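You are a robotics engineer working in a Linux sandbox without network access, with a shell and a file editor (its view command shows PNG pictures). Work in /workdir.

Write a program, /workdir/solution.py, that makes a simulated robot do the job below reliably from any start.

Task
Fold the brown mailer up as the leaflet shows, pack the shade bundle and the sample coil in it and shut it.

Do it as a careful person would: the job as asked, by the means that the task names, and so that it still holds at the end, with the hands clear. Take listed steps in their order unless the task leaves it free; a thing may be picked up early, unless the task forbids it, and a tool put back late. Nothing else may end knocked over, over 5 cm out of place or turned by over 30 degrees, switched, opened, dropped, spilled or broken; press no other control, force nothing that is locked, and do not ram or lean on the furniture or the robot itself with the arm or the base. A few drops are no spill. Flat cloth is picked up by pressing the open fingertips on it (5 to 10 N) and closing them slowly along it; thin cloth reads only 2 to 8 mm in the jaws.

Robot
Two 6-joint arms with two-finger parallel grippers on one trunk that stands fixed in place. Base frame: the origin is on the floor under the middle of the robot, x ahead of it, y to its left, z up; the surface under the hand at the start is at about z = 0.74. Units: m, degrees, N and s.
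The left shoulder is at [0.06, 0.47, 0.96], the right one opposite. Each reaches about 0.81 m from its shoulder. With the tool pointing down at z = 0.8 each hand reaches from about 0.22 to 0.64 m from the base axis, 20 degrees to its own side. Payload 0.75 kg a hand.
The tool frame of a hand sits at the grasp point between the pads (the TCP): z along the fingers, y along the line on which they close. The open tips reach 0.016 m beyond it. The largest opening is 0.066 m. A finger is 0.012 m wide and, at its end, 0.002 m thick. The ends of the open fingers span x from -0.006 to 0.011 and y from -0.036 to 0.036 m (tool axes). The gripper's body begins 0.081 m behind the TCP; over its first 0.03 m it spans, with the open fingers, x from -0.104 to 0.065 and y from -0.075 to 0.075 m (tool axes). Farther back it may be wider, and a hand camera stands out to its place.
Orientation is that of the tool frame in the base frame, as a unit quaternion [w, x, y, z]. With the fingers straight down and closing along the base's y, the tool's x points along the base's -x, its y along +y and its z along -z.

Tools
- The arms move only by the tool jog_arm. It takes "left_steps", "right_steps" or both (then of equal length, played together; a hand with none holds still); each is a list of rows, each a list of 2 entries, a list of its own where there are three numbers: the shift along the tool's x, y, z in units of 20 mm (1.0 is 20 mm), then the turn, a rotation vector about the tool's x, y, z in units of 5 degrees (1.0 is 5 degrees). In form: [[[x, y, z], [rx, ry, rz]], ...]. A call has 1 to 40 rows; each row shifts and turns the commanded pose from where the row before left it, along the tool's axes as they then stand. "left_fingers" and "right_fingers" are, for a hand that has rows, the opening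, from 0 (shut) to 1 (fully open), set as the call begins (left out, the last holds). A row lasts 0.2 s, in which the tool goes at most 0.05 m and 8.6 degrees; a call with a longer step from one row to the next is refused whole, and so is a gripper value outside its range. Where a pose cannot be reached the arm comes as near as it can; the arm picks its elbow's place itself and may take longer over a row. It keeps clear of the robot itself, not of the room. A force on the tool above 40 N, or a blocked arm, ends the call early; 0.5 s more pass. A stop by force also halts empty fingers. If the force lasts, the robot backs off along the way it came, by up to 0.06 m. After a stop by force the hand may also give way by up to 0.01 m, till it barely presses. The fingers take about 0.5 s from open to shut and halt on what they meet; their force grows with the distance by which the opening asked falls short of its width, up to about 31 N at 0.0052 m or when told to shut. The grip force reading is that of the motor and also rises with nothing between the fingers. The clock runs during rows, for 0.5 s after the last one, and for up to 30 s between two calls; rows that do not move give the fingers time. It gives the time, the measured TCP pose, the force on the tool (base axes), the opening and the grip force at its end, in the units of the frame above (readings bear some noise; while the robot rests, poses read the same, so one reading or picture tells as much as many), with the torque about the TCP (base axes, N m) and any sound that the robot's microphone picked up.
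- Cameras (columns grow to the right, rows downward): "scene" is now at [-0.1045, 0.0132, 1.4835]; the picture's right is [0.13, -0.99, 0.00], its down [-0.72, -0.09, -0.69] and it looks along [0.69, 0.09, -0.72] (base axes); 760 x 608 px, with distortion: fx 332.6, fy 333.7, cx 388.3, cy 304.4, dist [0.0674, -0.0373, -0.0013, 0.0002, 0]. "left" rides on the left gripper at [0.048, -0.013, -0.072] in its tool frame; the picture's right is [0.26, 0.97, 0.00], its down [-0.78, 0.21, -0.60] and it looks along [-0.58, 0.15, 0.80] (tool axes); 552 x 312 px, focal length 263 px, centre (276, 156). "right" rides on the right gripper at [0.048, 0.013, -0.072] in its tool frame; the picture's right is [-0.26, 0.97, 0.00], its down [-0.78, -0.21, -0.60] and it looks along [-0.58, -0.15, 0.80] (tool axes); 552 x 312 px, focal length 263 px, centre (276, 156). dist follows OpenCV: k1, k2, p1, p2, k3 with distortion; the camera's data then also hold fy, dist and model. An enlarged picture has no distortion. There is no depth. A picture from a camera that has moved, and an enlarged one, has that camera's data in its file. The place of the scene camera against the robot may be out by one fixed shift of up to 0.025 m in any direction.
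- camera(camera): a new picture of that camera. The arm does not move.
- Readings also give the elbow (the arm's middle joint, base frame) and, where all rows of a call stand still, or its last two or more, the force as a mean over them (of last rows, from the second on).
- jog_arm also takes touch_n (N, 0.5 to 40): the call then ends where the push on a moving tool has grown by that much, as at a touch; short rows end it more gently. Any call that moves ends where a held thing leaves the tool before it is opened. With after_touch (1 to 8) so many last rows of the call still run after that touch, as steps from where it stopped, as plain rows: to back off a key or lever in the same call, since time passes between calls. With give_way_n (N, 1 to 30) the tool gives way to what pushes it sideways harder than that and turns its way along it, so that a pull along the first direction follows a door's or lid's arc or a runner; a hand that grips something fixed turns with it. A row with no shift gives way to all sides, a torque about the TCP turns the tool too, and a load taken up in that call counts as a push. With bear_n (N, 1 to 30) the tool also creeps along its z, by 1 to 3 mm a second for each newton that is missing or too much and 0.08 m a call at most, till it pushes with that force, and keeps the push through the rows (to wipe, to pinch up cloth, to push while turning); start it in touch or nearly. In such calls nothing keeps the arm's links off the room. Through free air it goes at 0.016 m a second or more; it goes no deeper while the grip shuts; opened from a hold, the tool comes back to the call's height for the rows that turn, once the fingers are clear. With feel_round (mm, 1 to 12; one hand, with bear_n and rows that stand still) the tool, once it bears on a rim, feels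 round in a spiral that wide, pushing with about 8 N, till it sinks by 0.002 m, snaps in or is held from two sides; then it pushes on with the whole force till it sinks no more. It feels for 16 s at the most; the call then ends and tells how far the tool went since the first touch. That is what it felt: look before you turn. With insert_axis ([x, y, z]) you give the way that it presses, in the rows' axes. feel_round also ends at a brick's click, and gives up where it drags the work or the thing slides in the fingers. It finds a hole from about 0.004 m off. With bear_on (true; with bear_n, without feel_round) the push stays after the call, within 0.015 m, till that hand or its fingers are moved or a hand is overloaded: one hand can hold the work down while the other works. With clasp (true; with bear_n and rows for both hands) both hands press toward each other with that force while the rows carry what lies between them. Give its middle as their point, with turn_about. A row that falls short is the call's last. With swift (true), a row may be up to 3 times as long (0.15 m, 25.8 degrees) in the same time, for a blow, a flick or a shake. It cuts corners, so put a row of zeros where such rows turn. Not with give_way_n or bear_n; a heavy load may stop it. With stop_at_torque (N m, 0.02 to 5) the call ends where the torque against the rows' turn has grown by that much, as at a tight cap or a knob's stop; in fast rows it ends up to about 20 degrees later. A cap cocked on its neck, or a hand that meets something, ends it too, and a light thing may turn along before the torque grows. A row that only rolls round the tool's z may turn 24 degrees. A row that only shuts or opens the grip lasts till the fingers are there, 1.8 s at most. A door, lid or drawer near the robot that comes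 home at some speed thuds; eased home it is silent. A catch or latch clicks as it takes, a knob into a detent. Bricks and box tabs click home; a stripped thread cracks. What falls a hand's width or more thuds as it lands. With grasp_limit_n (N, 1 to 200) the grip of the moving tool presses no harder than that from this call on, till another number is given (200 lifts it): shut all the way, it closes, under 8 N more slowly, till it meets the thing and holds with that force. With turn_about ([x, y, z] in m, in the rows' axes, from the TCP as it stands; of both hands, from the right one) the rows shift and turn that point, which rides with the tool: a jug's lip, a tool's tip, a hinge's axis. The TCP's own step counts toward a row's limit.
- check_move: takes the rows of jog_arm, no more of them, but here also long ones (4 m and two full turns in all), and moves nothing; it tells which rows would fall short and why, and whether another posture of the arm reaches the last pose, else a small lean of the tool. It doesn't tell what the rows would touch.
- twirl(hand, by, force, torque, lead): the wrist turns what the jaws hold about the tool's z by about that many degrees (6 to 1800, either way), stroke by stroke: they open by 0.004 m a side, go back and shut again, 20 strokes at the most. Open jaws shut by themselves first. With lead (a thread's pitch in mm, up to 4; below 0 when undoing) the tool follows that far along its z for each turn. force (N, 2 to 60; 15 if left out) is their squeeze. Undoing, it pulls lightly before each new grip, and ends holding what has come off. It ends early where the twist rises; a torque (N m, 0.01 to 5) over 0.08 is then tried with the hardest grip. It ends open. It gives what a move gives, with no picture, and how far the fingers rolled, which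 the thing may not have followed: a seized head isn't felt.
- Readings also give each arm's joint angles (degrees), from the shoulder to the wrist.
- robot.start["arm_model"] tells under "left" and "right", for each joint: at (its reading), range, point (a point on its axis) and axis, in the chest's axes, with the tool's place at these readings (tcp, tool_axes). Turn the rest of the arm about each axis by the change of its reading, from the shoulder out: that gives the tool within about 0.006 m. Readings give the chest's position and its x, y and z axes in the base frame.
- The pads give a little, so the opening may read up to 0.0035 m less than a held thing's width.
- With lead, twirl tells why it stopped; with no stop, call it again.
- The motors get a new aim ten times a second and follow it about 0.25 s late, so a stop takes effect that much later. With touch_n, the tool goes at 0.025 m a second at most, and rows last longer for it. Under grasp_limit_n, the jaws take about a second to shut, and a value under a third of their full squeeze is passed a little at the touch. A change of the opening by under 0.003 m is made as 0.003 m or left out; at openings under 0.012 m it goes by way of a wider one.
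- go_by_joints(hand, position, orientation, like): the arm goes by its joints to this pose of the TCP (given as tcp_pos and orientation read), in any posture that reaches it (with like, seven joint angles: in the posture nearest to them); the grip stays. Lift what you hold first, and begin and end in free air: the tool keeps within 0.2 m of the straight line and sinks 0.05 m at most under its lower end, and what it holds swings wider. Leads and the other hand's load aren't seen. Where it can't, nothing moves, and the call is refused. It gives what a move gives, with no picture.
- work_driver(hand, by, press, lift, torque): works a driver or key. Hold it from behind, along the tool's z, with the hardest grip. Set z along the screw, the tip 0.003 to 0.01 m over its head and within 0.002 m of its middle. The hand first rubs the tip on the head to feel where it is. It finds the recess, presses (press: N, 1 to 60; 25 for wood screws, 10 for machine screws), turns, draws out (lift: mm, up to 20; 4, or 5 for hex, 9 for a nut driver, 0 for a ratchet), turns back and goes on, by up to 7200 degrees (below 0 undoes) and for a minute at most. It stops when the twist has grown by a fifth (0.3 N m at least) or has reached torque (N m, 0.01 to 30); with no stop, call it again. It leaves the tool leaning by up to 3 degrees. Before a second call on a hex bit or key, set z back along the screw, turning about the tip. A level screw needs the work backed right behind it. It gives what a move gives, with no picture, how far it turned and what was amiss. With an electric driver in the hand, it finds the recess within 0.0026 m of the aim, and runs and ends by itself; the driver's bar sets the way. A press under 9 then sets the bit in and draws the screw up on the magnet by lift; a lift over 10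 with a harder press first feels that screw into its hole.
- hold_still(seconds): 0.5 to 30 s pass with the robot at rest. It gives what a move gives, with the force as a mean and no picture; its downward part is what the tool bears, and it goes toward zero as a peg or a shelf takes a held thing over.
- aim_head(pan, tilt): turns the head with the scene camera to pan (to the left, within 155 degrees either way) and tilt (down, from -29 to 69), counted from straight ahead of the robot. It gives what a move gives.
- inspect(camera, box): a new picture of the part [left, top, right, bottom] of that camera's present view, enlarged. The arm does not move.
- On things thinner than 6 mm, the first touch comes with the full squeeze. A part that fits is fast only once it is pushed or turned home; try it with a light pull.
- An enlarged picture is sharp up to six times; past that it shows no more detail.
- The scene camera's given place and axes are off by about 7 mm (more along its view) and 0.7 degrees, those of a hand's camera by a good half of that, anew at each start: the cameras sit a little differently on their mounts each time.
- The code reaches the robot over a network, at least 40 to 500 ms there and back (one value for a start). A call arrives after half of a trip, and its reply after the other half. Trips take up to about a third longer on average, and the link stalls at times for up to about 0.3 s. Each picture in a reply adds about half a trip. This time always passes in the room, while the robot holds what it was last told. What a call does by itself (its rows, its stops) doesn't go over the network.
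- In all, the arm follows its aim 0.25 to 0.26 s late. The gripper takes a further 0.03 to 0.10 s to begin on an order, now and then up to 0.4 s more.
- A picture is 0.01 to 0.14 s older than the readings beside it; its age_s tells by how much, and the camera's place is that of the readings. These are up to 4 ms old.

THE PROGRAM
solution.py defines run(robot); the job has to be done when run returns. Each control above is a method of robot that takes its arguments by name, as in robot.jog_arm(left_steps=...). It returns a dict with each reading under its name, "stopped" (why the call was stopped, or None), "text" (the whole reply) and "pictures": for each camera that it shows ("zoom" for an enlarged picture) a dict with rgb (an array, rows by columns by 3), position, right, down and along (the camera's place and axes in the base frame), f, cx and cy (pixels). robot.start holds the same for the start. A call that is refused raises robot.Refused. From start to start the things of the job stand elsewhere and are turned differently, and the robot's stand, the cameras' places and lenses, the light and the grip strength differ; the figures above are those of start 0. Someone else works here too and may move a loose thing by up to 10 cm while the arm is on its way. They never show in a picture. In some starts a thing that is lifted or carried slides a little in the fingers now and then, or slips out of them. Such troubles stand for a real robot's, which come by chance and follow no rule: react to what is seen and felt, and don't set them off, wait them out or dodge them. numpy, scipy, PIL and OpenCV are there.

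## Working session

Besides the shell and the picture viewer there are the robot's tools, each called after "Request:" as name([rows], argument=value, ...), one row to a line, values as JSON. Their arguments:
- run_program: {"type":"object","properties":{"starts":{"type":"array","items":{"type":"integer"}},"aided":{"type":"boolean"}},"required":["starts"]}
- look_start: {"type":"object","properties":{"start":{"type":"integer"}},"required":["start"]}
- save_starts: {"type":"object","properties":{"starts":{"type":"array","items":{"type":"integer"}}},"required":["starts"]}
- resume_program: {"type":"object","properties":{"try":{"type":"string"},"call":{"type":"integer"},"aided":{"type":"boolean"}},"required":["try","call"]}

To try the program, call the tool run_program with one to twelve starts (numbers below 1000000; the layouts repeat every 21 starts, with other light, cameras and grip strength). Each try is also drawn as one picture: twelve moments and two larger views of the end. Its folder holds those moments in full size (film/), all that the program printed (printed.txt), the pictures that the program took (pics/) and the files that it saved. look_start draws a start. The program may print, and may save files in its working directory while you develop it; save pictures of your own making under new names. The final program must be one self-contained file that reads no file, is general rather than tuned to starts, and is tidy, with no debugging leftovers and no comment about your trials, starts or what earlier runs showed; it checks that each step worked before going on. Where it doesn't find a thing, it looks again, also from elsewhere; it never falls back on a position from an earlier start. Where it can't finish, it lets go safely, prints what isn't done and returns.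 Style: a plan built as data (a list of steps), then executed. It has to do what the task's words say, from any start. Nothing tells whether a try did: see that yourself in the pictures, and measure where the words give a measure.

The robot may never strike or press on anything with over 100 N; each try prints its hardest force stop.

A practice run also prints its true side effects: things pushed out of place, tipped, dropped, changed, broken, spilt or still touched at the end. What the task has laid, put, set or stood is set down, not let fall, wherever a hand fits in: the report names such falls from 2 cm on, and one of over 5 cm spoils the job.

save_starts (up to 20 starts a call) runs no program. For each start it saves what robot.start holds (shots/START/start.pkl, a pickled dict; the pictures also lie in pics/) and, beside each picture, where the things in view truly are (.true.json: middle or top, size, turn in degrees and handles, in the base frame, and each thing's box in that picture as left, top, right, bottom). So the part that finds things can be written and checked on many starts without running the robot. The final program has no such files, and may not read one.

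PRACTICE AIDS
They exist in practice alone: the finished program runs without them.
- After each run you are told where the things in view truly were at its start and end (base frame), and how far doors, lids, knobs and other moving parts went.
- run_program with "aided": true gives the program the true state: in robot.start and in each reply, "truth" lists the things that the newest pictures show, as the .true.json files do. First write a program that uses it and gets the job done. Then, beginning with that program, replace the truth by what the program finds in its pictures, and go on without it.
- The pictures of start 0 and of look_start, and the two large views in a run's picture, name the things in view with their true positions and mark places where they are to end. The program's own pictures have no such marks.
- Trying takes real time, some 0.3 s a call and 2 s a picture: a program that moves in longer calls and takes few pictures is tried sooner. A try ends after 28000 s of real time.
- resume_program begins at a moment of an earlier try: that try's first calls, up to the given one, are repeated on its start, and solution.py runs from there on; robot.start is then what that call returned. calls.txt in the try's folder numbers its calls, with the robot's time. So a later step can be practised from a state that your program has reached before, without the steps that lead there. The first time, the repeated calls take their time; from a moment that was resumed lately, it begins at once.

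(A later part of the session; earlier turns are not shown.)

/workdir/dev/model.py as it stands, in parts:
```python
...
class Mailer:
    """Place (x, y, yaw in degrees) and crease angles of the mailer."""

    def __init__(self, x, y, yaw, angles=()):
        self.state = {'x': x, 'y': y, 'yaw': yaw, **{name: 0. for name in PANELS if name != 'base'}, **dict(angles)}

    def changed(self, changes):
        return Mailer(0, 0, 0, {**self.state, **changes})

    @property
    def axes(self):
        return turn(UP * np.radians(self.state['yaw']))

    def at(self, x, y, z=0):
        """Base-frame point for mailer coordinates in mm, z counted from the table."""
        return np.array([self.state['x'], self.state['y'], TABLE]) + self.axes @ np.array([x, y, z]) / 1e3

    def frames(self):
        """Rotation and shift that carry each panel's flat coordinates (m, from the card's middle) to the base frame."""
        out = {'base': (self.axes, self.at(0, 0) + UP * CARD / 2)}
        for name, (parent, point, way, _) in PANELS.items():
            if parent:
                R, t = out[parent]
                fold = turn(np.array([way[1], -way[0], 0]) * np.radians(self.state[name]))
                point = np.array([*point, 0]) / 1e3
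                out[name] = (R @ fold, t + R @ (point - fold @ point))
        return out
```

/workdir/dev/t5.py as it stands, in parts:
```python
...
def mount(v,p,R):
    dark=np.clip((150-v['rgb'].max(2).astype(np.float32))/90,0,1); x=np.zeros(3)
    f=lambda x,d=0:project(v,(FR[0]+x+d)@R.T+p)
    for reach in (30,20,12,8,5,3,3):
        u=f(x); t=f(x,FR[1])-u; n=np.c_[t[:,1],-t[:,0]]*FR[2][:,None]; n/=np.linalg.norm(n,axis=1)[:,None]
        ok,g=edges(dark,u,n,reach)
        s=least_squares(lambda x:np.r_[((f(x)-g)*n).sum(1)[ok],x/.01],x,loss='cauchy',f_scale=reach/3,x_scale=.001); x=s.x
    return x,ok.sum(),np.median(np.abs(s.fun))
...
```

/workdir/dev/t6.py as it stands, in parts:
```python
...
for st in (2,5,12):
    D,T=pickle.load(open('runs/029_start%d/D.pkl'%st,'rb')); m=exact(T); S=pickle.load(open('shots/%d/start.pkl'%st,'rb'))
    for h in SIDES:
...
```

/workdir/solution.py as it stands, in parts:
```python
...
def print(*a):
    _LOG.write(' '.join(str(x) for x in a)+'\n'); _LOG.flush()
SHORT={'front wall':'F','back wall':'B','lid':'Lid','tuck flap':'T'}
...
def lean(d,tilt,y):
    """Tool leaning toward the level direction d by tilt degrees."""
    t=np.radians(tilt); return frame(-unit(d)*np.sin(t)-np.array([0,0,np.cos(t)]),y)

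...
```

View /workdir/pics/m.png

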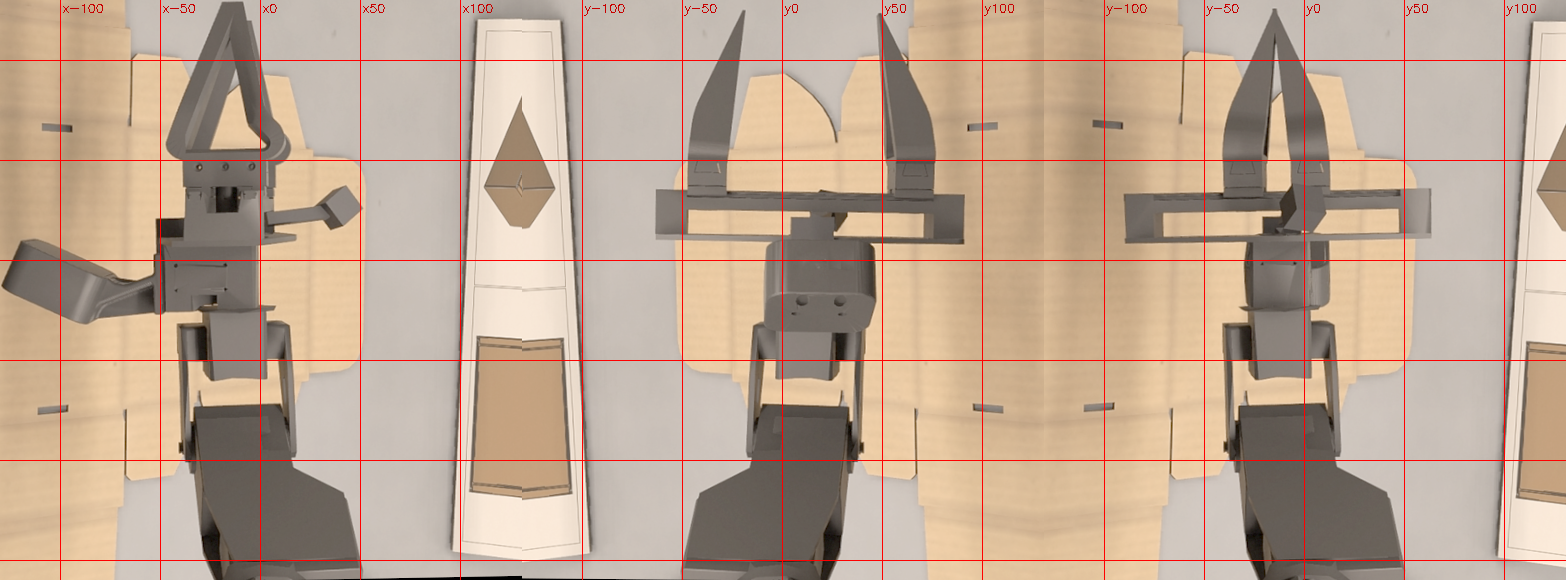

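```bash
cd /workdir
mkdir -p src; cat > src/a_base.py <<'E'
"""Folds the brown mailer as its leaflet shows, packs the shade bundle and the sample coil, and shuts it."""
import cv2
import numpy as np
from scipy.optimize import least_squares
from scipy.spatial.transform import Rotation

TABLE = .74
UP = np.array([0, 0, 1.])
SIDES = ('left', 'right')


class Trouble(Exception):
    """A step did not go as planned."""


def unit(v):
    return np.asarray(v, float) / np.linalg.norm(v)


def turn(v):
    return Rotation.from_rotvec(v).as_matrix()


def rotvec(R):
    return Rotation.from_matrix(R).as_rotvec()


def sin(degrees):
    return np.sin(np.radians(degrees))


def cos(degrees):
    return np.cos(np.radians(degrees))


def wrap(degrees, period=360):
    return (degrees + period / 2) % period - period / 2


def tool(lean, tilt, face):
    """Tool axes for a hand that leans by tilt degrees toward the level direction lean, its camera side toward face."""
    z = -UP * cos(tilt) - unit([*lean[:2], 0]) * sin(tilt)
    y = unit(np.cross(z, face))
    return np.column_stack([np.cross(y, z), y, z])


E
cat > src/b_arm.py <<'E'
# ---------------------------------------------------------------- arms

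TIP = np.array([.003, 0, .0165])
JOINTS = [0, 1, 3, 4, 5, 6]
SAG = np.radians([0, 1.138, 1.081, 4.2, 2.7, 0])
FRICTION = np.radians([.247, .673, .40, .14, .1, .32])
STIFFNESS = np.array([80, 350, 270, 80, 80, 14.])
STILL = [[0, 0, 0], [0, 0, 0]]


class Chain:
    """Kinematics of one arm, from the robot's arm model."""

    def __init__(self, start, side):
        model = start['arm_model'][side]
        chest, origin = np.array(start['chest axes']).T, np.array(start['chest position'])
        self.zero, self.limits = np.radians(model['at'])[JOINTS], np.radians(model['range'])[JOINTS]
        self.points = np.array(model['point'])[JOINTS] @ chest.T + origin
        self.axes = np.array([unit(chest @ model['axis'][j]) for j in JOINTS])
        self.tcp = chest @ model['tcp'] + origin
        self.tool = turn(rotvec(chest @ np.array(model['tool_axes']).T))

    def forward(self, q):
        """TCP, tool axes, and the joints' points and axes."""
        R, t, points, axes = np.eye(3), np.zeros(3), [], []
        for point, axis, step in zip(self.points, self.axes, turn(self.axes * (q - self.zero)[:, None])):
            points.append(R @ point + t)
            axes.append(R @ axis)
            R, t = R @ step, t + R @ (point - step @ point)
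        return R @ self.tcp + t, R @ self.tool, np.array(points), np.array(axes)

    def inverse(self, p, R, q):
        """Joint angles near q for a TCP pose, or None."""
        for _ in range(60):
            p1, R1, points, axes = self.forward(q)
            error = np.r_[p - p1, .2 * rotvec(R @ R1.T)]
            if np.linalg.norm(error) < 1e-4:
                return q
            J = np.r_[np.cross(axes, p1 - points).T, .2 * axes.T]
            step = np.linalg.solve(J.T @ J + 2e-5 * np.eye(6), J.T @ error)
            q = np.clip(q + step * min(1, .4 / np.abs(step).max()), *self.limits.T)
        return None

    def posture(self, p, R):
        """Joint angles for a TCP pose with the elbow up and the wrist bent down, or None."""
        for forearm, roll in ((0, 0), (0, 130), (0, -130), (100, 0), (100, -130), (-100, 130), (-100, 0)):
            q = self.inverse(p, R, np.radians([40, 25, 80, forearm, 60, roll]))
            if q is not None and q[4] > 0:
                return q
        return None

    def weight(self, q):
        p, R, points, axes = self.forward(q)
        torque = np.zeros(6)
        for centre, mass, n in ((points[2], .8, 2), (points[4], .6, 3), (p - R[:, 2] * .1, 1.2, 6)):
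            torque[:n] -= mass * np.cross(axes[:n], centre - points[:n])[:, 2]
        return torque


class Arm:
    """Turns wanted fingertip poses and forces into rows, allowing for joint offsets, sag, friction and give."""

    def __init__(self, start, side):
        self.side, self.chain = side, Chain(start, side)
        self.sign = 1 if side == 'left' else -1
        self.bias, self.point, self.opening = np.zeros(6), TIP, 1.
        self.read(start)
        self.rest(self.chain.forward(self.q - SAG * self.chain.weight(self.q))[:2])

    def read(self, reply):
        w, x, y, z = reply[self.side + '_orientation']
        self.reading = np.array(reply[self.side + '_tcp_pos']), Rotation.from_quat([x, y, z, w]).as_matrix()
        self.q = np.radians(reply[self.side + '_joint angles'])[JOINTS]
        self.force, self.gap = np.array(reply[self.side + '_ft_force']), reply[self.side + '_finger_gap']

    def rest(self, command):
        """Takes up planning from where the arm is, with the given pose as its standing command."""
        self.command, self.planned = command, self.q + self.bias
        self.push, self.give, self.drift = np.zeros(3), np.zeros(6), np.zeros(6)

    def corrected(self, reading, q, bias):
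        """True TCP pose for a read one, given the joints' offsets."""
        p0, R0 = self.chain.forward(q)[:2]
        p1, R1 = self.chain.forward(q + bias)[:2]
        return reading[0] + p1 - p0, R1 @ R0.T @ reading[1]

    @property
    def tip(self):
        p, R = self.corrected(self.reading, self.q, self.bias)
        return p + R @ self.point

    @property
    def aim(self):
        p, R = self.chain.forward(self.planned)[:2]
        return p + R @ self.point, R

    def finger(self, R, toward, gap):
        """Makes the fingertip that lies toward a direction the working point."""
        self.point = TIP + [0, np.sign(R[:, 1] @ toward) * gap / 2, 0]

    def row(self, q, push):
        p, R, points, axes = self.chain.forward(q)
        give = np.cross(axes, p + R @ self.point - points) @ push / STIFFNESS
        self.drift = np.clip(self.drift + (q + give - self.planned - self.give) / np.radians(.1), -1, 1)
        self.planned, self.push, self.give = q, push, give
        weight = self.chain.weight(q)
        friction = FRICTION * [1, max(.4, abs(weight[1] - give[1] * STIFFNESS[1] / 12)), 1, 1, 1, 1]
        p, R = self.chain.forward(q - self.bias - SAG * weight + friction * self.drift + give)[:2]
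        (p0, R0), self.command = self.command, (p, R)
        return [(R0.T @ (p - p0) / .02).tolist(), (np.degrees(rotvec(R0.T @ R)) / 5).tolist()]

    def length(self, p, R, push, step):
        """Rows that a straight move takes."""
        p0, R0 = self.aim
        return max(np.linalg.norm(p - p0) / step, np.linalg.norm(rotvec(R0.T @ R)) / np.radians(5),
                   np.linalg.norm(push - self.push) / 4)

    def line(self, p, R, push, count):
        (p0, R0), push0, rows = self.aim, self.push, []
        for k in np.arange(1, count + 1) / count:
            Rk = R0 @ turn(rotvec(R0.T @ R) * k)
            q = self.chain.inverse(p0 + (p - p0) * k - Rk @ self.point, Rk, self.planned)
            if q is None or np.abs(q - self.planned).max() > .4:
                raise Trouble(f'the {self.side} arm cannot follow its path')
            rows.append(self.row(q, push0 + (push - push0) * k))
        return rows

    def swing(self, p, R):
        """Rows that bring the hand to a pose by its joints, never lower than the ends of the move."""
        goal, start = self.chain.posture(p - R @ self.point, R), self.planned
        if goal is None:
            raise Trouble(f'the {self.side} arm cannot reach its place')
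        floor, poses = min(p[2], self.aim[0][2]), []
        for k in np.linspace(0, 1, 81)[1:]:
            q = start + (goal - start) * k
            pk, Rk = self.chain.forward(q)[:2]
            lifted = self.chain.inverse(pk + UP * max(0, floor - (pk + Rk @ self.point)[2]), Rk, q)
            poses.append(q if lifted is None else lifted)
        rows = []
        for q, after in zip(poses, poses[1:] + [None]):
            (p0, R0), (p1, R1) = self.chain.forward(self.planned)[:2], self.chain.forward(q if after is None else after)[:2]
            if after is None or np.linalg.norm(p1 - p0) > .03 or np.linalg.norm(rotvec(R0.T @ R1)) > np.radians(7):
                rows.append(self.row(q, np.zeros(3)))
        return rows


class Rig:
    """Both arms. A waypoint is (fingertip place, tool axes) or (fingertip place, tool axes, force to exert)."""

    def __init__(self, robot):
        self.robot, self.heard = robot, ''
        self.arms = {side: Arm(robot.start, side) for side in SIDES}

    def call(self, name, **arguments):
        try:
            reply = getattr(self.robot, name)(**arguments)
        except self.robot.Refused as refusal:
            raise Trouble(f'{name} was refused: {refusal}')
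        if 'left_tcp_pos' in reply:
            for arm in self.arms.values():
                arm.read(reply)
        self.heard += reply['text']
        return reply

    def play(self, rows, grip):
        count = max(len(r) for r in rows.values())
        for first in range(0, count, 40):
            arguments = {}
            for arm, own in rows.items():
                arm.opening = grip.get(arm, arm.opening)
                arguments[arm.side + '_steps'] = (own + [STILL] * (count - len(own)))[first:first + 40]
                if arm in grip:
                    arguments[arm.side + '_fingers'] = float(arm.opening)
            stopped = self.call('jog_arm', **arguments)['stopped']
            if stopped:
                for arm in rows:
                    arm.rest(arm.reading)
                raise Trouble(f'a move was stopped: {stopped}')

    def plan(self, make, grip):
        """Plays the rows that make() gives; if they cannot be made, the arms' plans stay as they were."""
        before = [(arm, dict(vars(arm))) for arm in self.arms.values()]
        try:
            rows = make()
        except Trouble:
            for arm, state in before:
                vars(arm).update(state)
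            raise
        self.play(rows, grip or {})

    def move(self, ways, step=.02, grip=None, pause=0):
        """Leads one arm or both, in time with each other, along straight lines through their waypoints."""
        def make():
            rows = {arm: [] for arm in ways}
            for points in zip(*ways.values()):
                points = [(np.asarray(w[0], float), w[1], np.asarray(w[2] if len(w) > 2 else (0, 0, 0), float)) for w in points]
                count = int(max(arm.length(*w, step) for arm, w in zip(ways, points))) + 1
                for arm, w in zip(ways, points):
                    rows[arm] += arm.line(*w, count)
            return {arm: own + [STILL] * pause for arm, own in rows.items()}
        self.plan(make, grip)

    def swing(self, poses, grip=None):
        self.plan(lambda: {arm: arm.swing(np.asarray(p, float), R) for arm, (p, R) in poses.items()}, grip)

    def grip(self, openings):
        self.play({arm: [STILL] * 4 for arm in openings}, openings)


E
cp dev/model.py src/c_model.py; python3 - <<'E'
s=open('/workdir/src/c_model.py').read()
s='# ---------------------------------------------------------------- the mailer\n\n'+s
s=s.replace('''    def frames(self):''','''    def way(self, x, y, z=0):
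        """Base-frame vector for one in the mailer's axes."""
        return self.axes @ np.array([x, y, z], float)

    def frames(self):''')
s=s.replace('''    @property
    def axes(self):''','''    def __getitem__(self, name):
        return self.state[name]

    @property
    def axes(self):''')
open('/workdir/src/c_model.py','w').write(s+'\n\n')
E
python3 - <<'E'
import pickle,numpy as np
S=pickle.load(open('/workdir/shots/2/start.pkl','rb')); print(S.keys()); print(S['text'][:600]); print({k:(v if k!='rgb' else v.shape) for k,v in S['pictures']['left'].items()})
D=pickle.load(open('/workdir/runs/030_start2/D.pkl','rb')); print({k:(v if k!='rgb' else v.shape) for k,v in D[0][0].items()})
E
head -20 runs/030_start2/calls.txt | cut -c1-150
```

```text
dict_keys(['stopped', 'text', 'time_s', 'left_tcp_pos', 'left_orientation', 'left_ft_force', 'left_moment', 'left_finger_gap', 'left_grasp_force', 'left_joint angles', 'left_elbow', 'right_tcp_pos', 'right_orientation', 'right_ft_force', 'right_moment', 'right_finger_gap', 'right_grasp_force', 'right_joint angles', 'right_elbow', 'chest position', 'chest axes', 'head pan, tilt', 'pictures', 'arm_model'])
time_s: 0.0
left_tcp_pos: [0.3292, 0.1284, 1.0278]
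left_orientation: [-0.007, 0.002, 1.0, 0.009]
left_ft_force: [0.2, -0.6, -0.1]
left_moment: [0.02, 0.0, 0.0]
left_finger_gap: 0.0661
left_grasp_force: 0.1
left_joint angles: [51.8, 15.9, 0.0, 75.0, 0.0, 90.4, 51.5]
left_elbow: [0.1461, 0.36, 1.232]
right_tcp_pos: [0.3586, -0.2131, 1.002]
right_orientation: [-0.008, -0.002, 1.0, -0.006]
right_ft_force: [0.3, -0.4, -0.8]
right_moment: [0.02, -0.02, 0.04]
right_finger_gap: 0.0661
right_grasp_force: 0.0
right_joint angles: [40.7, 8.3, 0.0, 90.7, 0.0, 82.2, 40.4]
right_elbow: [0.137, -0.4039, 1.248
{'position': array([0.2824, 0.1136, 1.1006]), 'right': array([-0.2518,  0.9675,  0.0209]), 'down': array([0.7837, 0.1913, 0.5909]), 'along': array([ 0.5677,  0.1653, -0.8065]), 'f': 262.6, 'cx': 276.0, 'cy': 156.0, 'age_s': 0.023, 'rgb': (312, 552, 3)}
{'position': array([-1.1570e-01, -1.0000e-04,  1.4686e+00]), 'right': array([-7.e-04, -1.e+00,  0.e+00]), 'down': array([-8.184e-01,  6.000e-04, -5.746e-01]), 'along': array([ 5.746e-01, -4.000e-04, -8.184e-01]), 'f': 1461.6, 'cx': 381.2, 'cy': 447.9, 'age_s': 0.02, 'rgb': (607, 760, 3)}
1 1.9 s go_by_joints
2 3.4 s aim_head
3 3.8 s camera
4 7.7 s go_by_joints
5 9.2 s jog_arm
6 9.6 s inspect
7 12.1 s go_by_joints
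8 13.6 s jog_arm
9 14.0 s inspect
10 17.6 s go_by_joints
11 19.5 s jog_arm
12 19.9 s inspect
13 22.3 s go_by_joints
14 23.8 s jog_arm
15 24.2 s inspect
16 27.6 s aim_head
17 27.9 s camera
```

```bash
cd /workdir; cat > src/d_see.py <<'E'
# ---------------------------------------------------------------- seeing


def project(camera, points):
    d = points - camera['position']
    z = np.maximum(d @ camera['along'], .01)
    x, y = d @ camera['right'] / z, d @ camera['down'] / z
    if 'dist' in camera:
        k1, k2, p1, p2, k3 = camera['dist']
        r = np.minimum(x * x + y * y, 2.5)
        s = 1 + r * (k1 + r * (k2 + r * k3))
        x, y = x * s + 2 * p1 * x * y + p2 * (r + 2 * x * x), y * s + p1 * (r + 2 * y * y) + 2 * p2 * x * y
    return np.stack([camera['cx'] + camera['f'] * x, camera['cy'] + camera.get('fy', camera['f']) * y], -1)


def moved(camera, position, R):
    """The camera at another place, turned by R."""
    return {**camera, 'position': position, **{k: R @ camera[k] for k in ('right', 'down', 'along')}}


def sample(image, uv):
    uv = uv.astype(np.float32)
    return cv2.remap(image, uv[..., 0], uv[..., 1], cv2.INTER_LINEAR)


def find_edges(inside, clear, points, normals, reach):
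    """Strength and place of the steepest fall of the image inside along each normal, within reach pixels."""
    k = np.arange(-reach - 3, reach + 4)
    uv = points[:, None] + normals[:, None] * k[None, :, None]
    v, ok = sample(inside, uv), sample(clear, uv) > .99
    fall = (v[:, :-6] + v[:, 1:-5] + v[:, 2:-4] - v[:, 4:-2] - v[:, 5:-1] - v[:, 6:]) / 3 * (ok[:, :-6] & ok[:, 6:])
    rows, best = np.arange(len(points)), np.argmax(fall * (1 - .4 * np.abs(k[3:-3]) / reach), 1)
    middle = np.clip(best, 1, 2 * reach - 1)
    a, b, c = (fall[rows, middle + j] for j in (-1, 0, 1))
    offset = middle - reach + np.clip((c - a) / (2 * (2 * b - a - c) + 1e-6), -1, 1)
    return fall[rows, best], points + normals * offset[:, None]


class Picture:
    """A picture with its camera, how warm its colours are, and where the robot's dark parts do not hide the view."""

    def __init__(self, camera):
        self.camera = camera
        self.rgb = cv2.GaussianBlur(camera['rgb'].astype(np.float32), (0, 0), .8) + 3
        self.warm = np.log(self.rgb[..., 0] / self.rgb[..., 2])
        light = self.rgb.max(2)
        self.light = light / np.percentile(light, 75)
        dark = (self.light < .58) & (self.warm < np.percentile(self.warm[self.light > .7], 10) + .35)
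        dark = cv2.morphologyEx(dark.astype(np.uint8), cv2.MORPH_OPEN, np.ones((7, 7)))
        self.clear = 1 - cv2.dilate(dark, np.ones((5, 5))).astype(np.float32)


def rim_points(spacing):
    """For each panel its corners, points along its rim, and steps of 1 mm outward from those."""
    rims = {}
    for name, (_, _, _, outline) in PANELS.items():
        corners = np.array(outline, float)
        sign = np.sign(np.sum(corners[:, 0] * np.roll(corners[:, 1], -1) - corners[:, 1] * np.roll(corners[:, 0], -1)))
        points, outward = [], []
        for a, b in zip(corners, np.roll(corners, -1, 0)):
            n = int(round(np.linalg.norm(b - a) / spacing))
            points += [a + (b - a) * (k + .5) / n for k in range(n)]
            outward += [sign * unit([b[1] - a[1], a[0] - b[0]])] * n
        rims[name] = [np.pad(np.array(v), ((0, 0), (0, 1))) / 1e3 for v in (corners, points, outward)]
    return rims


RIMS = rim_points(5)


def faces(mailer, eye):
    """Corners of each panel, all rim points, and points 1 mm outside those, on the faces that look toward eye."""
    corners, points, beyond = [], [], []
    for name, (R, t) in mailer.frames().items():
        c, p, n = RIMS[name]
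        t = t + R[:, 2] * CARD / 2 * np.sign((eye - t - R @ c[0]) @ R[:, 2])
        corners.append(c @ R.T + t)
        points.append(p @ R.T + t)
        beyond.append((p + n) @ R.T + t)
    return corners, np.vstack(points), np.vstack(beyond)


def silhouette(corners, camera):
    mask = np.zeros(camera['rgb'].shape[:2], np.uint8)
    for c in corners:
        cv2.fillPoly(mask, [np.round(np.clip(project(camera, c), -3e3, 3e3) * 8).astype(np.int32)], 1, shift=3)
    return mask


def match_outline(mailer, picture, camera, reach):
    """Which rim points of the mailer have an edge from card to table near them, where it is, and its normal."""
    corners, points, beyond = faces(mailer, camera['position'])
    uv = project(camera, points)
    normals = project(camera, beyond) - uv
    normals /= np.linalg.norm(normals, axis=1)[:, None] + 1e-9
    outer = ~sample(silhouette(corners, camera), uv[:, None] + normals[:, None] * np.array([[2.5], [5]])).any(1)
    strength, found = find_edges(picture.warm, picture.clear, uv, normals, reach)
    good = outer & (strength > .2) & ((points - camera['position']) @ camera['along'] > .03)
    return good, found[good], normals[good]


def finger_rim():
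    """Points on the outline of the open fingertips in tool axes, steps along it, and its sense."""
    a, b, k = np.array([8.2, 33.2, 16.6]), np.array([-1.9, 33, 16.4]), np.linspace(.15, .85, 6)[:, None]
    ways = np.array([[-.19, -.47, 1], b - a, [-.36, .1, -1]])
    points = np.vstack([a - (1 - k) * 12 * ways[0], a + k * ways[1], b + k * 12 * ways[2]]) / 1e3
    steps = np.repeat([unit(w) / 1e3 for w in ways], 6, 0)
    return np.vstack([points * [1, -1, 1], points]), np.vstack([steps * [1, -1, 1], steps]), np.repeat([1, -1], 18)[:, None]


def finger_shift(picture, reading):
    """By how much the open fingertips seem shifted in a hand camera's picture, in tool axes."""
    points, steps, sense = finger_rim()
    dark, shift = np.clip((.75 - picture.light) / .4, 0, 1), np.zeros(3)

    def seen(change):
        return project(picture.camera, (points + change) @ reading[1].T + reading[0])
    for reach in (30, 20, 12, 8, 5, 3, 3):
        normals = (seen(shift + steps) - seen(shift))[:, ::-1] * [1, -1] * sense
        normals /= np.linalg.norm(normals, axis=1)[:, None]
        strength, found = find_edges(dark, np.ones_like(dark), seen(shift), normals, reach)
        shift = least_squares(lambda s: np.r_[((seen(s) - found) * normals).sum(1)[strength > .3], s / .01],
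                              shift, loss='cauchy', f_scale=reach / 3, x_scale=.001).x
    return shift


class HandShot:
    """A hand camera's picture with the arm's readings at that time."""

    def __init__(self, arm, camera):
        self.arm, self.picture, self.reading, self.q = arm, Picture(camera), arm.reading, arm.q

    def camera(self, bias, shift, tilt):
        """The camera's true place, given the joints' offsets and the shift and tilt of its mount."""
        (p0, R0), (p, R) = self.reading, self.arm.corrected(self.reading, self.q, bias)
        camera, change = self.picture.camera, R @ turn(tilt) @ R0.T
        return moved(camera, p + R @ TIP + change @ (camera['position'] - p0 - R0 @ (TIP + shift)), change)


def fit_hands(shots, blank, doubt):
    """Finds the flat blank's place and each arm's joint offsets and camera mount from the hands' pictures of it."""
    shift = {side: np.median([finger_shift(s.picture, s.reading) for s in shots if s.arm.side == side], 0) for side in SIDES}
    spread = np.r_[doubt, doubt, 150 * doubt, np.tile(np.radians([1, 1, 1.5, 2, 2, 3.5, .4, .4, .4]), 2)]

    def unpack(x):
        own = dict(zip(SIDES, (x * spread)[3:].reshape(2, 9)))
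        place = {k: blank[k] + d for k, d in zip(('x', 'y', 'yaw'), x * spread)}
        return blank.changed(place), {side: (own[side][:6], shift[side], own[side][6:]) for side in SIDES}

    def misses(x):
        mailer, hands = unpack(x)
        points = faces(mailer, UP * 2)[1]
        return np.concatenate([((project(s.camera(*hands[s.arm.side]), points[good]) - found) * normals).sum(1)
                               for s, (good, found, normals) in zip(shots, matches)])
    x = np.zeros(len(spread))
    for reach in (60, 45, 30, 20, 12, 8, 5, 4):
        mailer, hands = unpack(x)
        matches = [match_outline(mailer, s.picture, s.camera(*hands[s.arm.side]), reach) for s in shots]
        x = robust_fit(misses, x, reach / 4, reach)
    return *unpack(x), np.abs(misses(x))


def robust_fit(misses, x, scale, prior, rounds=2):
    """Gauss-Newton steps on misses(x) that heed misses far over scale little; prior draws x toward zero."""
    for _ in range(rounds):
        r = misses(x)
        J = np.column_stack([(misses(x + d) - r) / 1e-3 for d in np.eye(len(x)) * 1e-3])
        for _ in range(4):
            weight = 1 / (1 + (r / scale) ** 2)
            step = -np.linalg.solve(J.T * weight @ J + prior ** 2 * np.eye(len(x)), J.T * weight @ r + prior ** 2 * x)
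            x, r = x + step, r + J @ step
    return x


E
cat > dev/lib.py <<'E'
import pickle,sys,time,glob,json
for _f in sorted(glob.glob('/workdir/src/[a-d]_*.py')): exec(compile(open(_f).read(),_f,'exec'))
np.set_printoptions(precision=1,suppress=True,linewidth=200)
def exact(T):
    T={t['name']:t for t in T}; m=T['brown mailer']; return Mailer(*m['centre'][:2],m['yaw'])
def draw(m,cam,col=(0,0,255)):
    im=cam['rgb'][...,::-1].copy()
    for c in faces(m,cam['position'])[0]: cv2.polylines(im,[np.round(np.clip(project(cam,c),-3e3,3e3)*8).astype(np.int32)],True,col,1,cv2.LINE_AA,3)
    return im
E
cat > dev/t8.py <<'E'
exec(open('dev/lib.py').read())
rng=np.random.default_rng(0)
for st in (2,5,12):
    D,T=pickle.load(open('runs/029_start%d/D.pkl'%st,'rb')); m=exact(T); S=pickle.load(open('shots/%d/start.pkl'%st,'rb'))
    A={h:Arm(S,h) for h in SIDES}; shots=[]
    for d in D[6:]:
        a=A[d[0]]; a.reading=(d[2],d[3]); a.q=d[4]; shots.append(HandShot(a,d[1]))
    for k in range(3):
        t=time.time(); m0=m.changed({'x':m['x']+rng.uniform(-.025,.025),'y':m['y']+rng.uniform(-.025,.025),'yaw':m['yaw']+rng.uniform(-2,2)})
        m1,H,r=fit_hands(shots,m0,.02)
        print(st,np.array([m1['x']-m['x'],m1['y']-m['y']])*1e3,'%.1f'%(m1['yaw']-m['yaw']),[np.degrees(np.r_[H[h][0],H[h][2]]) for h in SIDES],len(r),np.percentile(r,[50,90]),'%.1fs'%(time.time()-t))
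E
python3 dev/t8.py
```

```text
2 [-0.3 -2.3] -0.3 [array([ 0.9,  0.2, -0.3, -1.3, -0.8,  5.2, -0.1, -0.4, -0.1]), array([ 0.3, -0.1,  0.3, -1.5,  0.4, -0.3,  0. ,  0.2, -0. ])] 1176 [0.3 1.1] 3.0s
2 [-0.6 -1.9] -0.2 [array([ 0.9,  0.2, -0.1, -1.3, -0.8,  5.2, -0.1, -0.5, -0.1]), array([ 0.3, -0.1,  0.2, -1.5,  0.4, -0.3,  0. ,  0.2, -0. ])] 1175 [0.3 1.1] 2.9s
2 [-0.3 -2. ] -0.2 [array([ 0.9,  0.2, -0.2, -1.3, -0.8,  5.2, -0.1, -0.5, -0.1]), array([ 0.3, -0.1,  0.2, -1.5,  0.5, -0.3,  0. ,  0.2, -0. ])] 1174 [0.3 1.1] 3.0s
5 [-6.9  5. ] 1.0 [array([-0.2, -0.6,  0.9,  0. ,  1.5, -2.1, -0.2,  0. ,  0. ]), array([ 0.5, -0.4,  0.7,  1.2, -0.9, -3. ,  0.1, -0. , -0.1])] 1175 [0.5 1.6] 2.1s
5 [-6.8  4.6] 1.0 [array([-0.2, -0.5,  0.8,  0. ,  1.5, -2.1, -0.2,  0. ,  0. ]), array([ 0.5, -0.4,  0.7,  1.2, -0.9, -3. ,  0.1, -0. , -0.1])] 1174 [0.5 1.6] 2.2s
5 [-7.1  5. ] 1.0 [array([-0.2, -0.6,  0.9,  0. ,  1.5, -2.1, -0.2,  0. ,  0. ]), array([ 0.6, -0.4,  0.7,  1.3, -0.9, -2.9,  0.1, -0. , -0.1])] 1176 [0.5 1.6] 2.2s
12 [-2.6 -2.1] 0.4 [array([-0.7, -0.2,  0.1,  2.7,  0.7, -1. ,  0.1, -0.3,  0. ]), array([ 0.4, -0. , -0.2, -0.4,  0.7, -0.1,  0.1, -0.1, -0. ])] 1192 [0.5 1.3] 2.3s
12 [-2.7 -2. ] 0.4 [array([-0.8, -0.2,  0.1,  2.7,  0.7, -1. ,  0.1, -0.3,  0. ]), array([ 0.4, -0. , -0.2, -0.4,  0.7, -0.1,  0.1, -0.1, -0. ])] 1193 [0.4 1.3] 2.1s
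12 [-2.5 -2. ] 0.4 [array([-0.8, -0.2,  0.1,  2.7,  0.6, -1. ,  0.1, -0.3,  0. ]), array([ 0.4,  0. , -0.2, -0.4,  0.7, -0.1,  0.1, -0.1, -0. ])] 1189 [0.5 1.3] 2.1s
```

```bash
cd /workdir; python3 - <<'E'
import json,glob
for st in range(20):
    T={}
    for f in glob.glob('shots/%d/**/*.true.json'%st,recursive=True):
        for t in json.load(open(f)): T[t['name']]=t
    print(st,*['%s %s %s |'%(n[-6:],T[n]['centre'][:2],T[n]['yaw']) if n in T else n+' ? |' for n in ('brown mailer','shade bundle','sample coil')],T.get('brown mailer right outer wall',{}).get('axis'),[n for n in T if 'mailer' not in n and n not in('shade bundle','sample coil')])
E
```

```text
Traceback (most recent call last):
  File "<stdin>", line 5, in <module>
TypeError: string indices must be integers, not 'str'
```

```bash
cd /workdir; python3 - <<'E'
import json,glob
for st in range(20):
    T={}
    for f in glob.glob('shots/%d/**/*.true.json'%st,recursive=True):
        for t in json.load(open(f))['things']: T[t['name']]=t
    print(st,*['%s %s %s |'%(n[-6:],T[n]['centre'][:2],T[n]['yaw']) if n in T else n+' ? |' for n in ('brown mailer','shade bundle','sample coil')],T.get('brown mailer right outer wall',{}).get('axis'),[n for n in T if 'mailer' not in n and n not in('shade bundle','sample coil')])
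E
```

```text
0 mailer [0.385, -0.103] -122.0 | bundle [0.428, -0.404] -104.0 | e coil [0.318, 0.335] 111.0 | [-0.85, 0.53, 0.0] []
1 mailer [0.38, 0.037] -148.0 | bundle [0.279, -0.205] 177.0 | e coil [0.384, 0.309] 29.0 | [-0.54, 0.84, 0.0] []
2 mailer [0.341, -0.035] -90.0 | bundle [0.622, -0.321] -50.0 | e coil [0.448, 0.323] 30.0 | [-1.0, 0.0, 0.0] []
3 mailer [0.486, -0.029] 126.0 | bundle [0.402, -0.304] 145.0 | e coil [0.43, 0.284] 172.0 | [0.81, 0.58, 0.0] []
4 mailer [0.382, -0.009] -58.0 | bundle [0.287, -0.243] 109.0 | e coil [0.445, 0.433] -172.0 | [-0.85, -0.53, 0.0] []
5 mailer [0.462, 0.013] 83.0 | bundle [0.423, -0.354] -77.0 | e coil [0.374, 0.308] -168.0 | [0.99, -0.11, 0.0] []
6 mailer [0.385, 0.01] -161.0 | bundle [0.477, -0.371] -12.0 | e coil [0.44, 0.273] -125.0 | [-0.32, 0.95, 0.0] []
7 mailer [0.361, 0.077] -104.0 | bundle [0.481, -0.249] 151.0 | e coil [0.553, 0.372] 158.0 | [-0.97, 0.23, 0.0] []
8 mailer [0.364, -0.09] -120.0 | bundle [0.342, -0.406] 142.0 | e coil [0.317, 0.314] -49.0 | [-0.87, 0.5, 0.0] []
9 mailer [0.375, -0.029] -38.0 | bundle [0.354, -0.317] -120.0 | e coil [0.368, 0.335] -146.0 | [-0.61, -0.79, 0.0] []
10 mailer [0.341, -0.02] -39.0 | bundle [0.369, -0.254] -65.0 | e coil [0.433, 0.377] 45.0 | [-0.63, -0.77, 0.0] []
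11 mailer [0.485, 0.015] 73.0 | bundle [0.377, -0.266] 27.0 | e coil [0.35, 0.295] -9.0 | [0.96, -0.28, 0.0] []
12 mailer [0.401, 0.007] -43.0 | bundle [0.534, -0.311] -62.0 | e coil [0.325, 0.315] 19.0 | [-0.68, -0.74, 0.0] []
13 mailer [0.334, -0.081] -118.0 | bundle [0.396, -0.364] -169.0 | e coil [0.505, 0.374] -166.0 | [-0.88, 0.48, 0.0] []
14 mailer [0.446, -0.015] 124.0 | bundle [0.421, -0.378] 159.0 | e coil [0.476, 0.289] -86.0 | [0.83, 0.56, 0.0] []
15 mailer [0.393, 0.064] 28.0 | bundle [0.56, -0.28] -24.0 | e coil [0.507, 0.28] 57.0 | [0.46, -0.89, 0.0] []
16 mailer [0.428, 0.073] 89.0 | bundle [0.321, -0.32] -51.0 | e coil [0.399, 0.38] -148.0 | [1.0, -0.02, 0.0] []
17 mailer [0.398, 0.115] -87.0 | bundle [0.34, -0.301] 80.0 | e coil [0.516, 0.324] 1.0 | [-1.0, -0.06, 0.0] []
18 mailer [0.365, -0.017] 138.0 | bundle [0.504, -0.343] 154.0 | e coil [0.425, 0.289] 170.0 | [0.67, 0.74, 0.0] []
19 mailer [0.381, -0.117] -133.0 | bundle [0.4, -0.408] -52.0 | e coil [0.401, 0.346] 3.0 | [-0.73, 0.68, 0.0] []
```

```bash
cd /workdir; cat > src/e_job.py <<'E'
# ---------------------------------------------------------------- the job

WORK_X = .36


class Job:
    """The robot together with what it knows of the mailer."""

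    def __init__(self, robot):
        self.rig = Rig(robot)
        self.left, self.right = (self.rig.arms[side] for side in SIDES)
        self.mailer, self.mounts = None, None

    def toward(self, way):
        """The arm on the side to which a direction points, then the other one."""
        return (self.left, self.right) if way[1] > 0 else (self.right, self.left)

    def park(self, *arms):
        self.rig.swing({arm: ((.33, .33 * arm.sign, .97), tool((0, arm.sign), 10, (0, -arm.sign, 0)))
                        for arm in arms or (self.left, self.right)})

    def shoot(self, arm):
        return HandShot(arm, self.rig.call('camera', camera=arm.side)['pictures'][arm.side])


E
cat > src/f_steps.py <<'E'
# ---------------------------------------------------------------- steps

# Fingertip place, lean, tilt and camera side of the left hand for its pictures of the blank; the right hand mirrors them.
VIEWPOINTS = [((.36, .05, .88), (0, 1), 0, (-1, 0, 0)), ((.36, .02, .81), (0, 1), 10, (0, -1, 0)),
              ((.37, .04, .81), (0, 1), 10, (1, 0, 0)), ((.33, .04, .81), (0, 1), 10, (0, 1, 0)),
              ((.37, .04, .80), (0, 1), 42, (0, -1, 0)), ((.33, .12, .81), (1, 1), 30, (-1, 0, 0))]


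def calibrate(job):
    shots = []
    for arm in (job.left, job.right):
        mirror = np.array([1, arm.sign, 1])
        for place, lean, tilt, face in VIEWPOINTS:
            job.rig.swing({arm: (place * mirror, tool(lean * mirror[:2], tilt, face * mirror))}, {arm: 1})
            job.rig.grip({arm: 1})
            shots.append(job.shoot(arm))
        job.park(arm)
    job.shots = shots
    job.mailer, job.mounts, misses = fit_hands(shots, job.mailer, job.doubt)
    print('cal', len(misses), np.percentile(misses, [50, 90]), [np.degrees(job.mounts[s][0]) for s in SIDES])
    for arm in (job.left, job.right):
        arm.planned = arm.planned + job.mounts[arm.side][0] - arm.bias
        arm.bias = job.mounts[arm.side][0]


def between(a, b, share, pivot=(0, 45)):
    """The mailer a share of the way from place a to place b, turning about a point of its own."""
    yaw = a['yaw'] + share * wrap(b['yaw'] - a['yaw'])
    place = a.at(*pivot) + share * (b.at(*pivot) - a.at(*pivot)) - turn(UP * np.radians(yaw)) @ [*pivot, 0] / 1e3
    return a.changed({'x': place[0], 'y': place[1], 'yaw': yaw})


def slide_blank(job, goal):
    """Presses both shut hands on the flat blank and slides it as far toward the goal as they reach."""
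    spots = np.array([(x, y, 0) for x in range(-195, 196, 15) for y in range(-85, 240, 15)
                      if abs(y) < 30 or abs(x) < 62 or abs(x) < 76 and y < 190], float)
    path = [between(job.mailer, goal, share) for share in np.linspace(0, 1, 13)]
    places = np.array([m.at(0, 0) + spots @ m.axes.T / 1e3 for m in path])
    fine = [(places[..., 0] > .27) & (np.linalg.norm(places[..., :2] - [.06, .47 * s], axis=2) < .57)
            & (places[..., 1] * s > -.05) for s in (1, -1)]
    apart = places[:, :, None] - places[:, None]
    pairs = fine[0][:, :, None] & fine[1][:, None] & (apart[..., 1] > .12) & (np.linalg.norm(apart, axis=3) > .16)
    reach = np.cumprod(pairs, 0).sum(0)
    if reach.max() < 2:
        raise Trouble('the blank is out of reach')
    offcentre = np.linalg.norm(spots - [0, 45, 0], axis=1) ** 2
    best = np.unravel_index(np.argmax(reach - (offcentre[:, None] + offcentre) / 1e6), reach.shape)
    ways, above = {}, {}
    for arm, spot in zip((job.left, job.right), best):
        R, track = tool((0, arm.sign), 20, (0, -arm.sign, 0)), places[:reach.max(), spot] + UP * .004
        arm.point, above[arm] = TIP, (track[0] + UP * .06, R)
        ways[arm] = [(track[0] + UP * .01, R), (track[0], R), *[(p, R, -9 * UP) for p in track], (track[-1], R), (track[-1] + UP * .08, R)]
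    job.rig.swing(above, {job.left: 0, job.right: 0})
    job.rig.move(ways, step=.012)
    job.mailer = path[reach.max() - 1]


def lay_crosswise(job):
    side = 1 if abs(wrap(job.mailer['yaw'])) <= 91 else -1
    goal = Mailer(WORK_X, -.045 * side, 90 - 90 * side)
    for _ in range(4):
        slide_blank(job, goal)
        job.park()
        job.look()
        if abs(wrap(goal['yaw'] - job.mailer['yaw'])) < 6 and np.linalg.norm(goal.at(0, 45) - job.mailer.at(0, 45)) < .012:
            return


E
cat > dev/hand.py <<'E'
def hand_boxes(g):
    B=[((-22,20),(-77,77),(-105,-79)),((46,66),(-24,24),(-97,-75)),((-113,-35),(-27,27),(-145,-103)),((-35,33),(-20,20),(-172,-105)),((-28,28),(-28,28),(-235,-172))]
    for s in(-1,1):
        for z0,z1,x0,x1,t in((6,16.5,-4,9,5),(-8,6,-9,12,11),(-32,-8,-16,16,19),(-80,-32,-28,23,26)): B.append(((x0,x1),tuple(sorted((s*g/2,s*(g/2+t)))),(z0,z1)))
    return np.array(B,float)/1e3
def hand_points(g):
    B=hand_boxes(g); k=np.array([(a,b,c) for a in(0,.5,1) for b in(0,.25,.5,.75,1) for c in(0,1)])
    return np.vstack([b[:,0]+k*(b[:,1]-b[:,0]) for b in B])
def boxdist(P,B):
    d=np.maximum(B[None,:,:,0]-P[:,None],P[:,None]-B[None,:,:,1]); return (np.linalg.norm(np.maximum(d,0),axis=2)+np.minimum(d.max(2),0)).min()
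def clearances(H):
    """H: [(p,R,gap)]*2 -> dict of mm"""
    W=[hand_points(g)@R.T+p for p,R,g in H]; o={}
    for i,s in enumerate('LR'):
        o['table'+s]=W[i][:150,2].min()-.74; o['slab'+s]=boxdist(W[i],np.array([[(-1,.17),(-1,1),(.775,.84)]])); o['leaf'+s]=.6-W[i][:,0].max()
    o['hands']=min(boxdist((W[i]-H[1-i][0])@H[1-i][1],hand_boxes(H[1-i][2])) for i in(0,1))
    return {k:v*1e3 for k,v in o.items()}
E
cat > dev/dbg2.py <<'E'
import pickle,base64,traceback,copy
np.set_printoptions(precision=1,suppress=True,linewidth=200)
_LOG=open(globals().get('LOGFILE','log.txt'),'w')
def print(*a):
    _LOG.write(' '.join(str(x) for x in a)+'\n'); _LOG.flush()
NAMES={'front':'front wall','back':'back wall','lid':'lid','tuck':'tuck flap'}; SHORT={'front':'F','back':'B','lid':'Lid','tuck':'T'}
for _s in SIDES:
    for _a,_b,_k in(('front ear','front ear','fe'),('back ear','back ear','be'),('outer','outer wall','o'),('top','wall top','t'),('inner','inner wall','i'),('wing','lid wing','w')):
        NAMES[_s+' '+_a]=_s+' '+_b; SHORT[_s+' '+_a]=_s[0].upper()+_k
def true_mailer(r,m):
    T={t['name']:t for t in r.get('truth',[])}; m=m or Mailer(0,0,0); c={}
    for k,n in NAMES.items():
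        if 'brown mailer '+n in T: c[k]=T['brown mailer '+n]['now']
    if 'brown mailer' in T:
        b=T['brown mailer']; c.update(x=b['centre'][0],y=b['centre'][1],yaw=b['yaw'],tilt=b['tilt'])
        if 'brown mailer right outer wall' in T and 'brown mailer left outer wall' in T:
            d=np.subtract(T['brown mailer right outer wall']['pivot'],T['brown mailer left outer wall']['pivot']); c['yaw']=np.degrees(np.arctan2(d[1],d[0]))
    return m.changed(c)
def show(m): return 'M(%.0f,%.0f,%.1f%s) '%(m['x']*1e3,m['y']*1e3,m['yaw'],' t%.0f'%m['tilt'] if m.state.get('tilt') else '')+' '.join('%s=%.0f'%(k,m[n]) for n,k in SHORT.items() if abs(m[n])>.9)
_call=Rig.call
def call(self,name,**k):
    r=_call(self,name,**k); self.n=getattr(self,'n',0)+1; self.last=r
    self.true=true_mailer(r,getattr(self,'true',None)) if 'truth' in r else getattr(self,'true',None)
    snd=[l for l in r['text'].split('\n') if l and not l.startswith(('left_','right_','time_s','chest','head pan','taken','left joints','right joints','stops so far')) and 'times; it has' not in l]
    if snd and name not in('camera','inspect'): print('  [%d]'%self.n,' | '.join(snd)[:200])
    if name=='jog_arm' and getattr(self,'verbose',0):
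        m=self.true or self.job.mailer; o=''
        for a in self.arms.values():
            if a.side+'_steps' in k: o+='%s %s e%s F%s '%(a.side[0],((a.tip-m.at(0,0))@m.axes*1e3).round().astype(int),((a.tip-a.aim[0])@m.axes*1e3).round().astype(int),(a.force@m.axes).round().astype(int))
        print('[%d]'%self.n,' '.join(o.split()),show(m))
    return r
Rig.call=call
_move=Rig.move
def move(self,ways,step=.02,grip=None,pause=0):
    if getattr(self,'verbose',0)<2: return _move(self,ways,step,grip,pause)
    for i in range(min(len(w) for w in ways.values())): _move(self,{a:[w[i]] for a,w in ways.items()},step,grip if i==0 else None)
Rig.move=move
def snap(job,w=150,at=(0,20,30)):
    c=job.scene; u,v=project(c,job.mailer.at(*at)[None])[0]
    return job.rig.call('inspect',camera='scene',box=[int(u-w/2),int(v-w*.4),int(u+w/2),int(v+w*.4)])
class AidedJob(Job):
    doubt=.0005
    def look(self):
        self.scene=self.rig.call('camera',camera='scene')['pictures']['scene'] if not hasattr(self,'scene') else self.scene
        if self.mailer: snap(self,230)
        self.mailer=self.rig.true; print('[%d] look'%self.rig.n,show(self.mailer))
def begin(job):
    job.park(); job.rig.call('aim_head',pan=0,tilt=55); job.look()
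def save(job,i):
    robot=job.rig.robot; job.rig.robot=None; shots=job.__dict__.pop('shots',None); last=job.rig.__dict__.pop('last',None)
    if shots: pickle.dump([(s.arm.side,s.picture.camera,s.reading,s.q) for s in shots],open('shots.pkl','wb'))
    plain=lambda o,skip:{k:v for k,v in vars(o).items() if k not in skip}
    d=dict(job=plain(job,('rig','left','right','mailer')),mailer=job.mailer and job.mailer.state,true=job.rig.true and job.rig.true.state,n=job.rig.n,arms={s:plain(a,('chain',)) for s,a in job.rig.arms.items()},chains={s:vars(a.chain) for s,a in job.rig.arms.items()})
    d['job']={k:({**v,'rgb':None} if k=='scene' else v) for k,v in d['job'].items()}
    pickle.dump(d,open('state_%s.pkl'%i,'wb')); job.rig.robot=robot
def load(job,d):
    vars(job).update(d['job']); job.mailer=Mailer(0,0,0,d['mailer']); job.rig.n=d['n']; job.rig.true=d['true'] and Mailer(0,0,0,d['true'])
    for s,a in job.rig.arms.items(): vars(a).update(d['arms'][s]); vars(a.chain).update(d['chains'][s])
def run(robot):
    job=AidedJob(robot); job.rig.job=job; job.rig.n=0; job.rig.true=None
    if STATE: load(job,pickle.loads(base64.b64decode(STATE)))
    try:
        for s in STEPS:
            job.rig.verbose=s.count('!'); s=s.strip('!'); print('==',s); eval(s if '(' in s else s+'(job)',{**globals(),'job':job}); save(job,job.rig.n); print('   saved',job.rig.n)
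    except Exception: print(traceback.format_exc()[-700:])
    if not hasattr(robot,'fake'): robot.aim_head(pan=150,tilt=0); robot.camera(camera='scene')
E
cat > dev/mk.py <<'E'
"""mk.py [RUN:CALL] step step ... -> solution.py (dev build)"""
import sys,glob,base64,os
a=sys.argv[1:]; state=''
if ':' in a[0] and a[0][0].isdigit():
    r,n=a.pop(0).split(':'); d=glob.glob('/workdir/runs/%03d_*'%int(r.split('_')[0]) if '_' not in r else '/workdir/runs/'+r)[0]; state=base64.b64encode(open('%s/state_%s.pkl'%(d,n),'rb').read()).decode(); print('resume',d[9:],n)
s=''.join(open(f).read() for f in sorted(glob.glob('/workdir/src/[a-f]_*.py')))+open('/workdir/dev/dbg2.py').read()
if os.path.exists('/workdir/dev/x.py'): s+=open('/workdir/dev/x.py').read()
open('/workdir/solution.py','w').write(s+'\nSTEPS=%r\nSTATE=%r\n'%(a,state))
E
cat > dev/fake.py <<'E'
"""runs solution.py (dev build) on a kinematic stand-in; prints clearances per step. args: start [state changes as python dict]"""
import sys,os,pickle
os.makedirs('/tmp/fake',exist_ok=True); os.chdir('/tmp/fake'); LOGFILE='/dev/stdout'
exec(compile(open('/workdir/solution.py').read(),'solution.py','exec')); exec(open('/workdir/dev/hand.py').read())
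S=pickle.load(open('/workdir/shots/%s/start.pkl'%sys.argv[1],'rb'))
class Fake:
    fake=1; start=S
    class Refused(Exception): pass
    def __getattr__(self,n): return lambda **k:{'text':'','stopped':None,'pictures':{'scene':S['pictures']['scene']}}
TR={}; MIN={}
_row=Arm.row
def row(self,q,push):
    r=_row(self,q,push); TR.setdefault(self.side,[]).append(q)
    if np.linalg.norm(r[0])>2.5 or np.linalg.norm(r[1])>1.72: print('LONG ROW',self.side,r)
    return r
Arm.row=row
def play(self,rows,grip):
    for a,g in grip.items(): a.opening=g; a.gap=g*.066
    self.n+=1
    for i in range(max(len(r) for r in rows.values())):
        Q={s:(TR[s][min(i,len(TR[s])-1)] if TR.get(s) else a.planned) for s,a in self.arms.items()}
        c=clearances([(*a.chain.forward(Q[s])[:2],a.opening*66) for s,a in self.arms.items()])
        for s,a in self.arms.items():
            c['J5'+s[0]]=np.degrees(Q[s][4]); m=np.degrees(np.minimum(Q[s]-a.chain.limits[:,0],a.chain.limits[:,1]-Q[s])); c['lim%d'%(m.argmin()+1)+s[0]]=m.min()
        for k,v in c.items():
            if v<MIN.get(k,(1e9,))[0]: MIN[k]=(v,self.n)
    for a in self.arms.values(): a.q=a.planned-a.bias; a.reading=a.chain.forward(a.q)[:2]
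    TR.clear()
Rig.play=play
def save(job,i):
    print('   ',' '.join('%s=%.0f@%d'%(k,*v) for k,v in sorted(MIN.items()) if v[0]<(40 if k=='hands' else 25))); MIN.clear()
def look(self):
    if self.mailer is None:
        import glob,json; T=json.load(open(glob.glob('/workdir/shots/%s/**/*scene.true.json'%sys.argv[1],recursive=True)[0]))['things']; self.mailer=true_mailer({'truth':T},None)
    self.scene=S['pictures']['scene']
AidedJob.look=look; Job.shoot=lambda s,a:None; snap=lambda *a,**k:None
fit_hands=lambda shots,m,d:(m,{s:(np.zeros(6),)*3 for s in SIDES},[0])
def assume(job,**k): job.mailer=job.mailer.changed({n.replace('_',' '):v for n,v in k.items()})
run(Fake())
E
python3 dev/mk.py begin calibrate lay_crosswise; for s in 2 3 0; do python3 dev/fake.py $s; done
```

```text
== begin
    
   saved 2
== calibrate
cal 1 [0. 0.] [array([0., 0., 0., 0., 0., 0.]), array([0., 0., 0., 0., 0., 0.])]
    
   saved 28
== lay_crosswise
    lim2l=23@30
   saved 31
```

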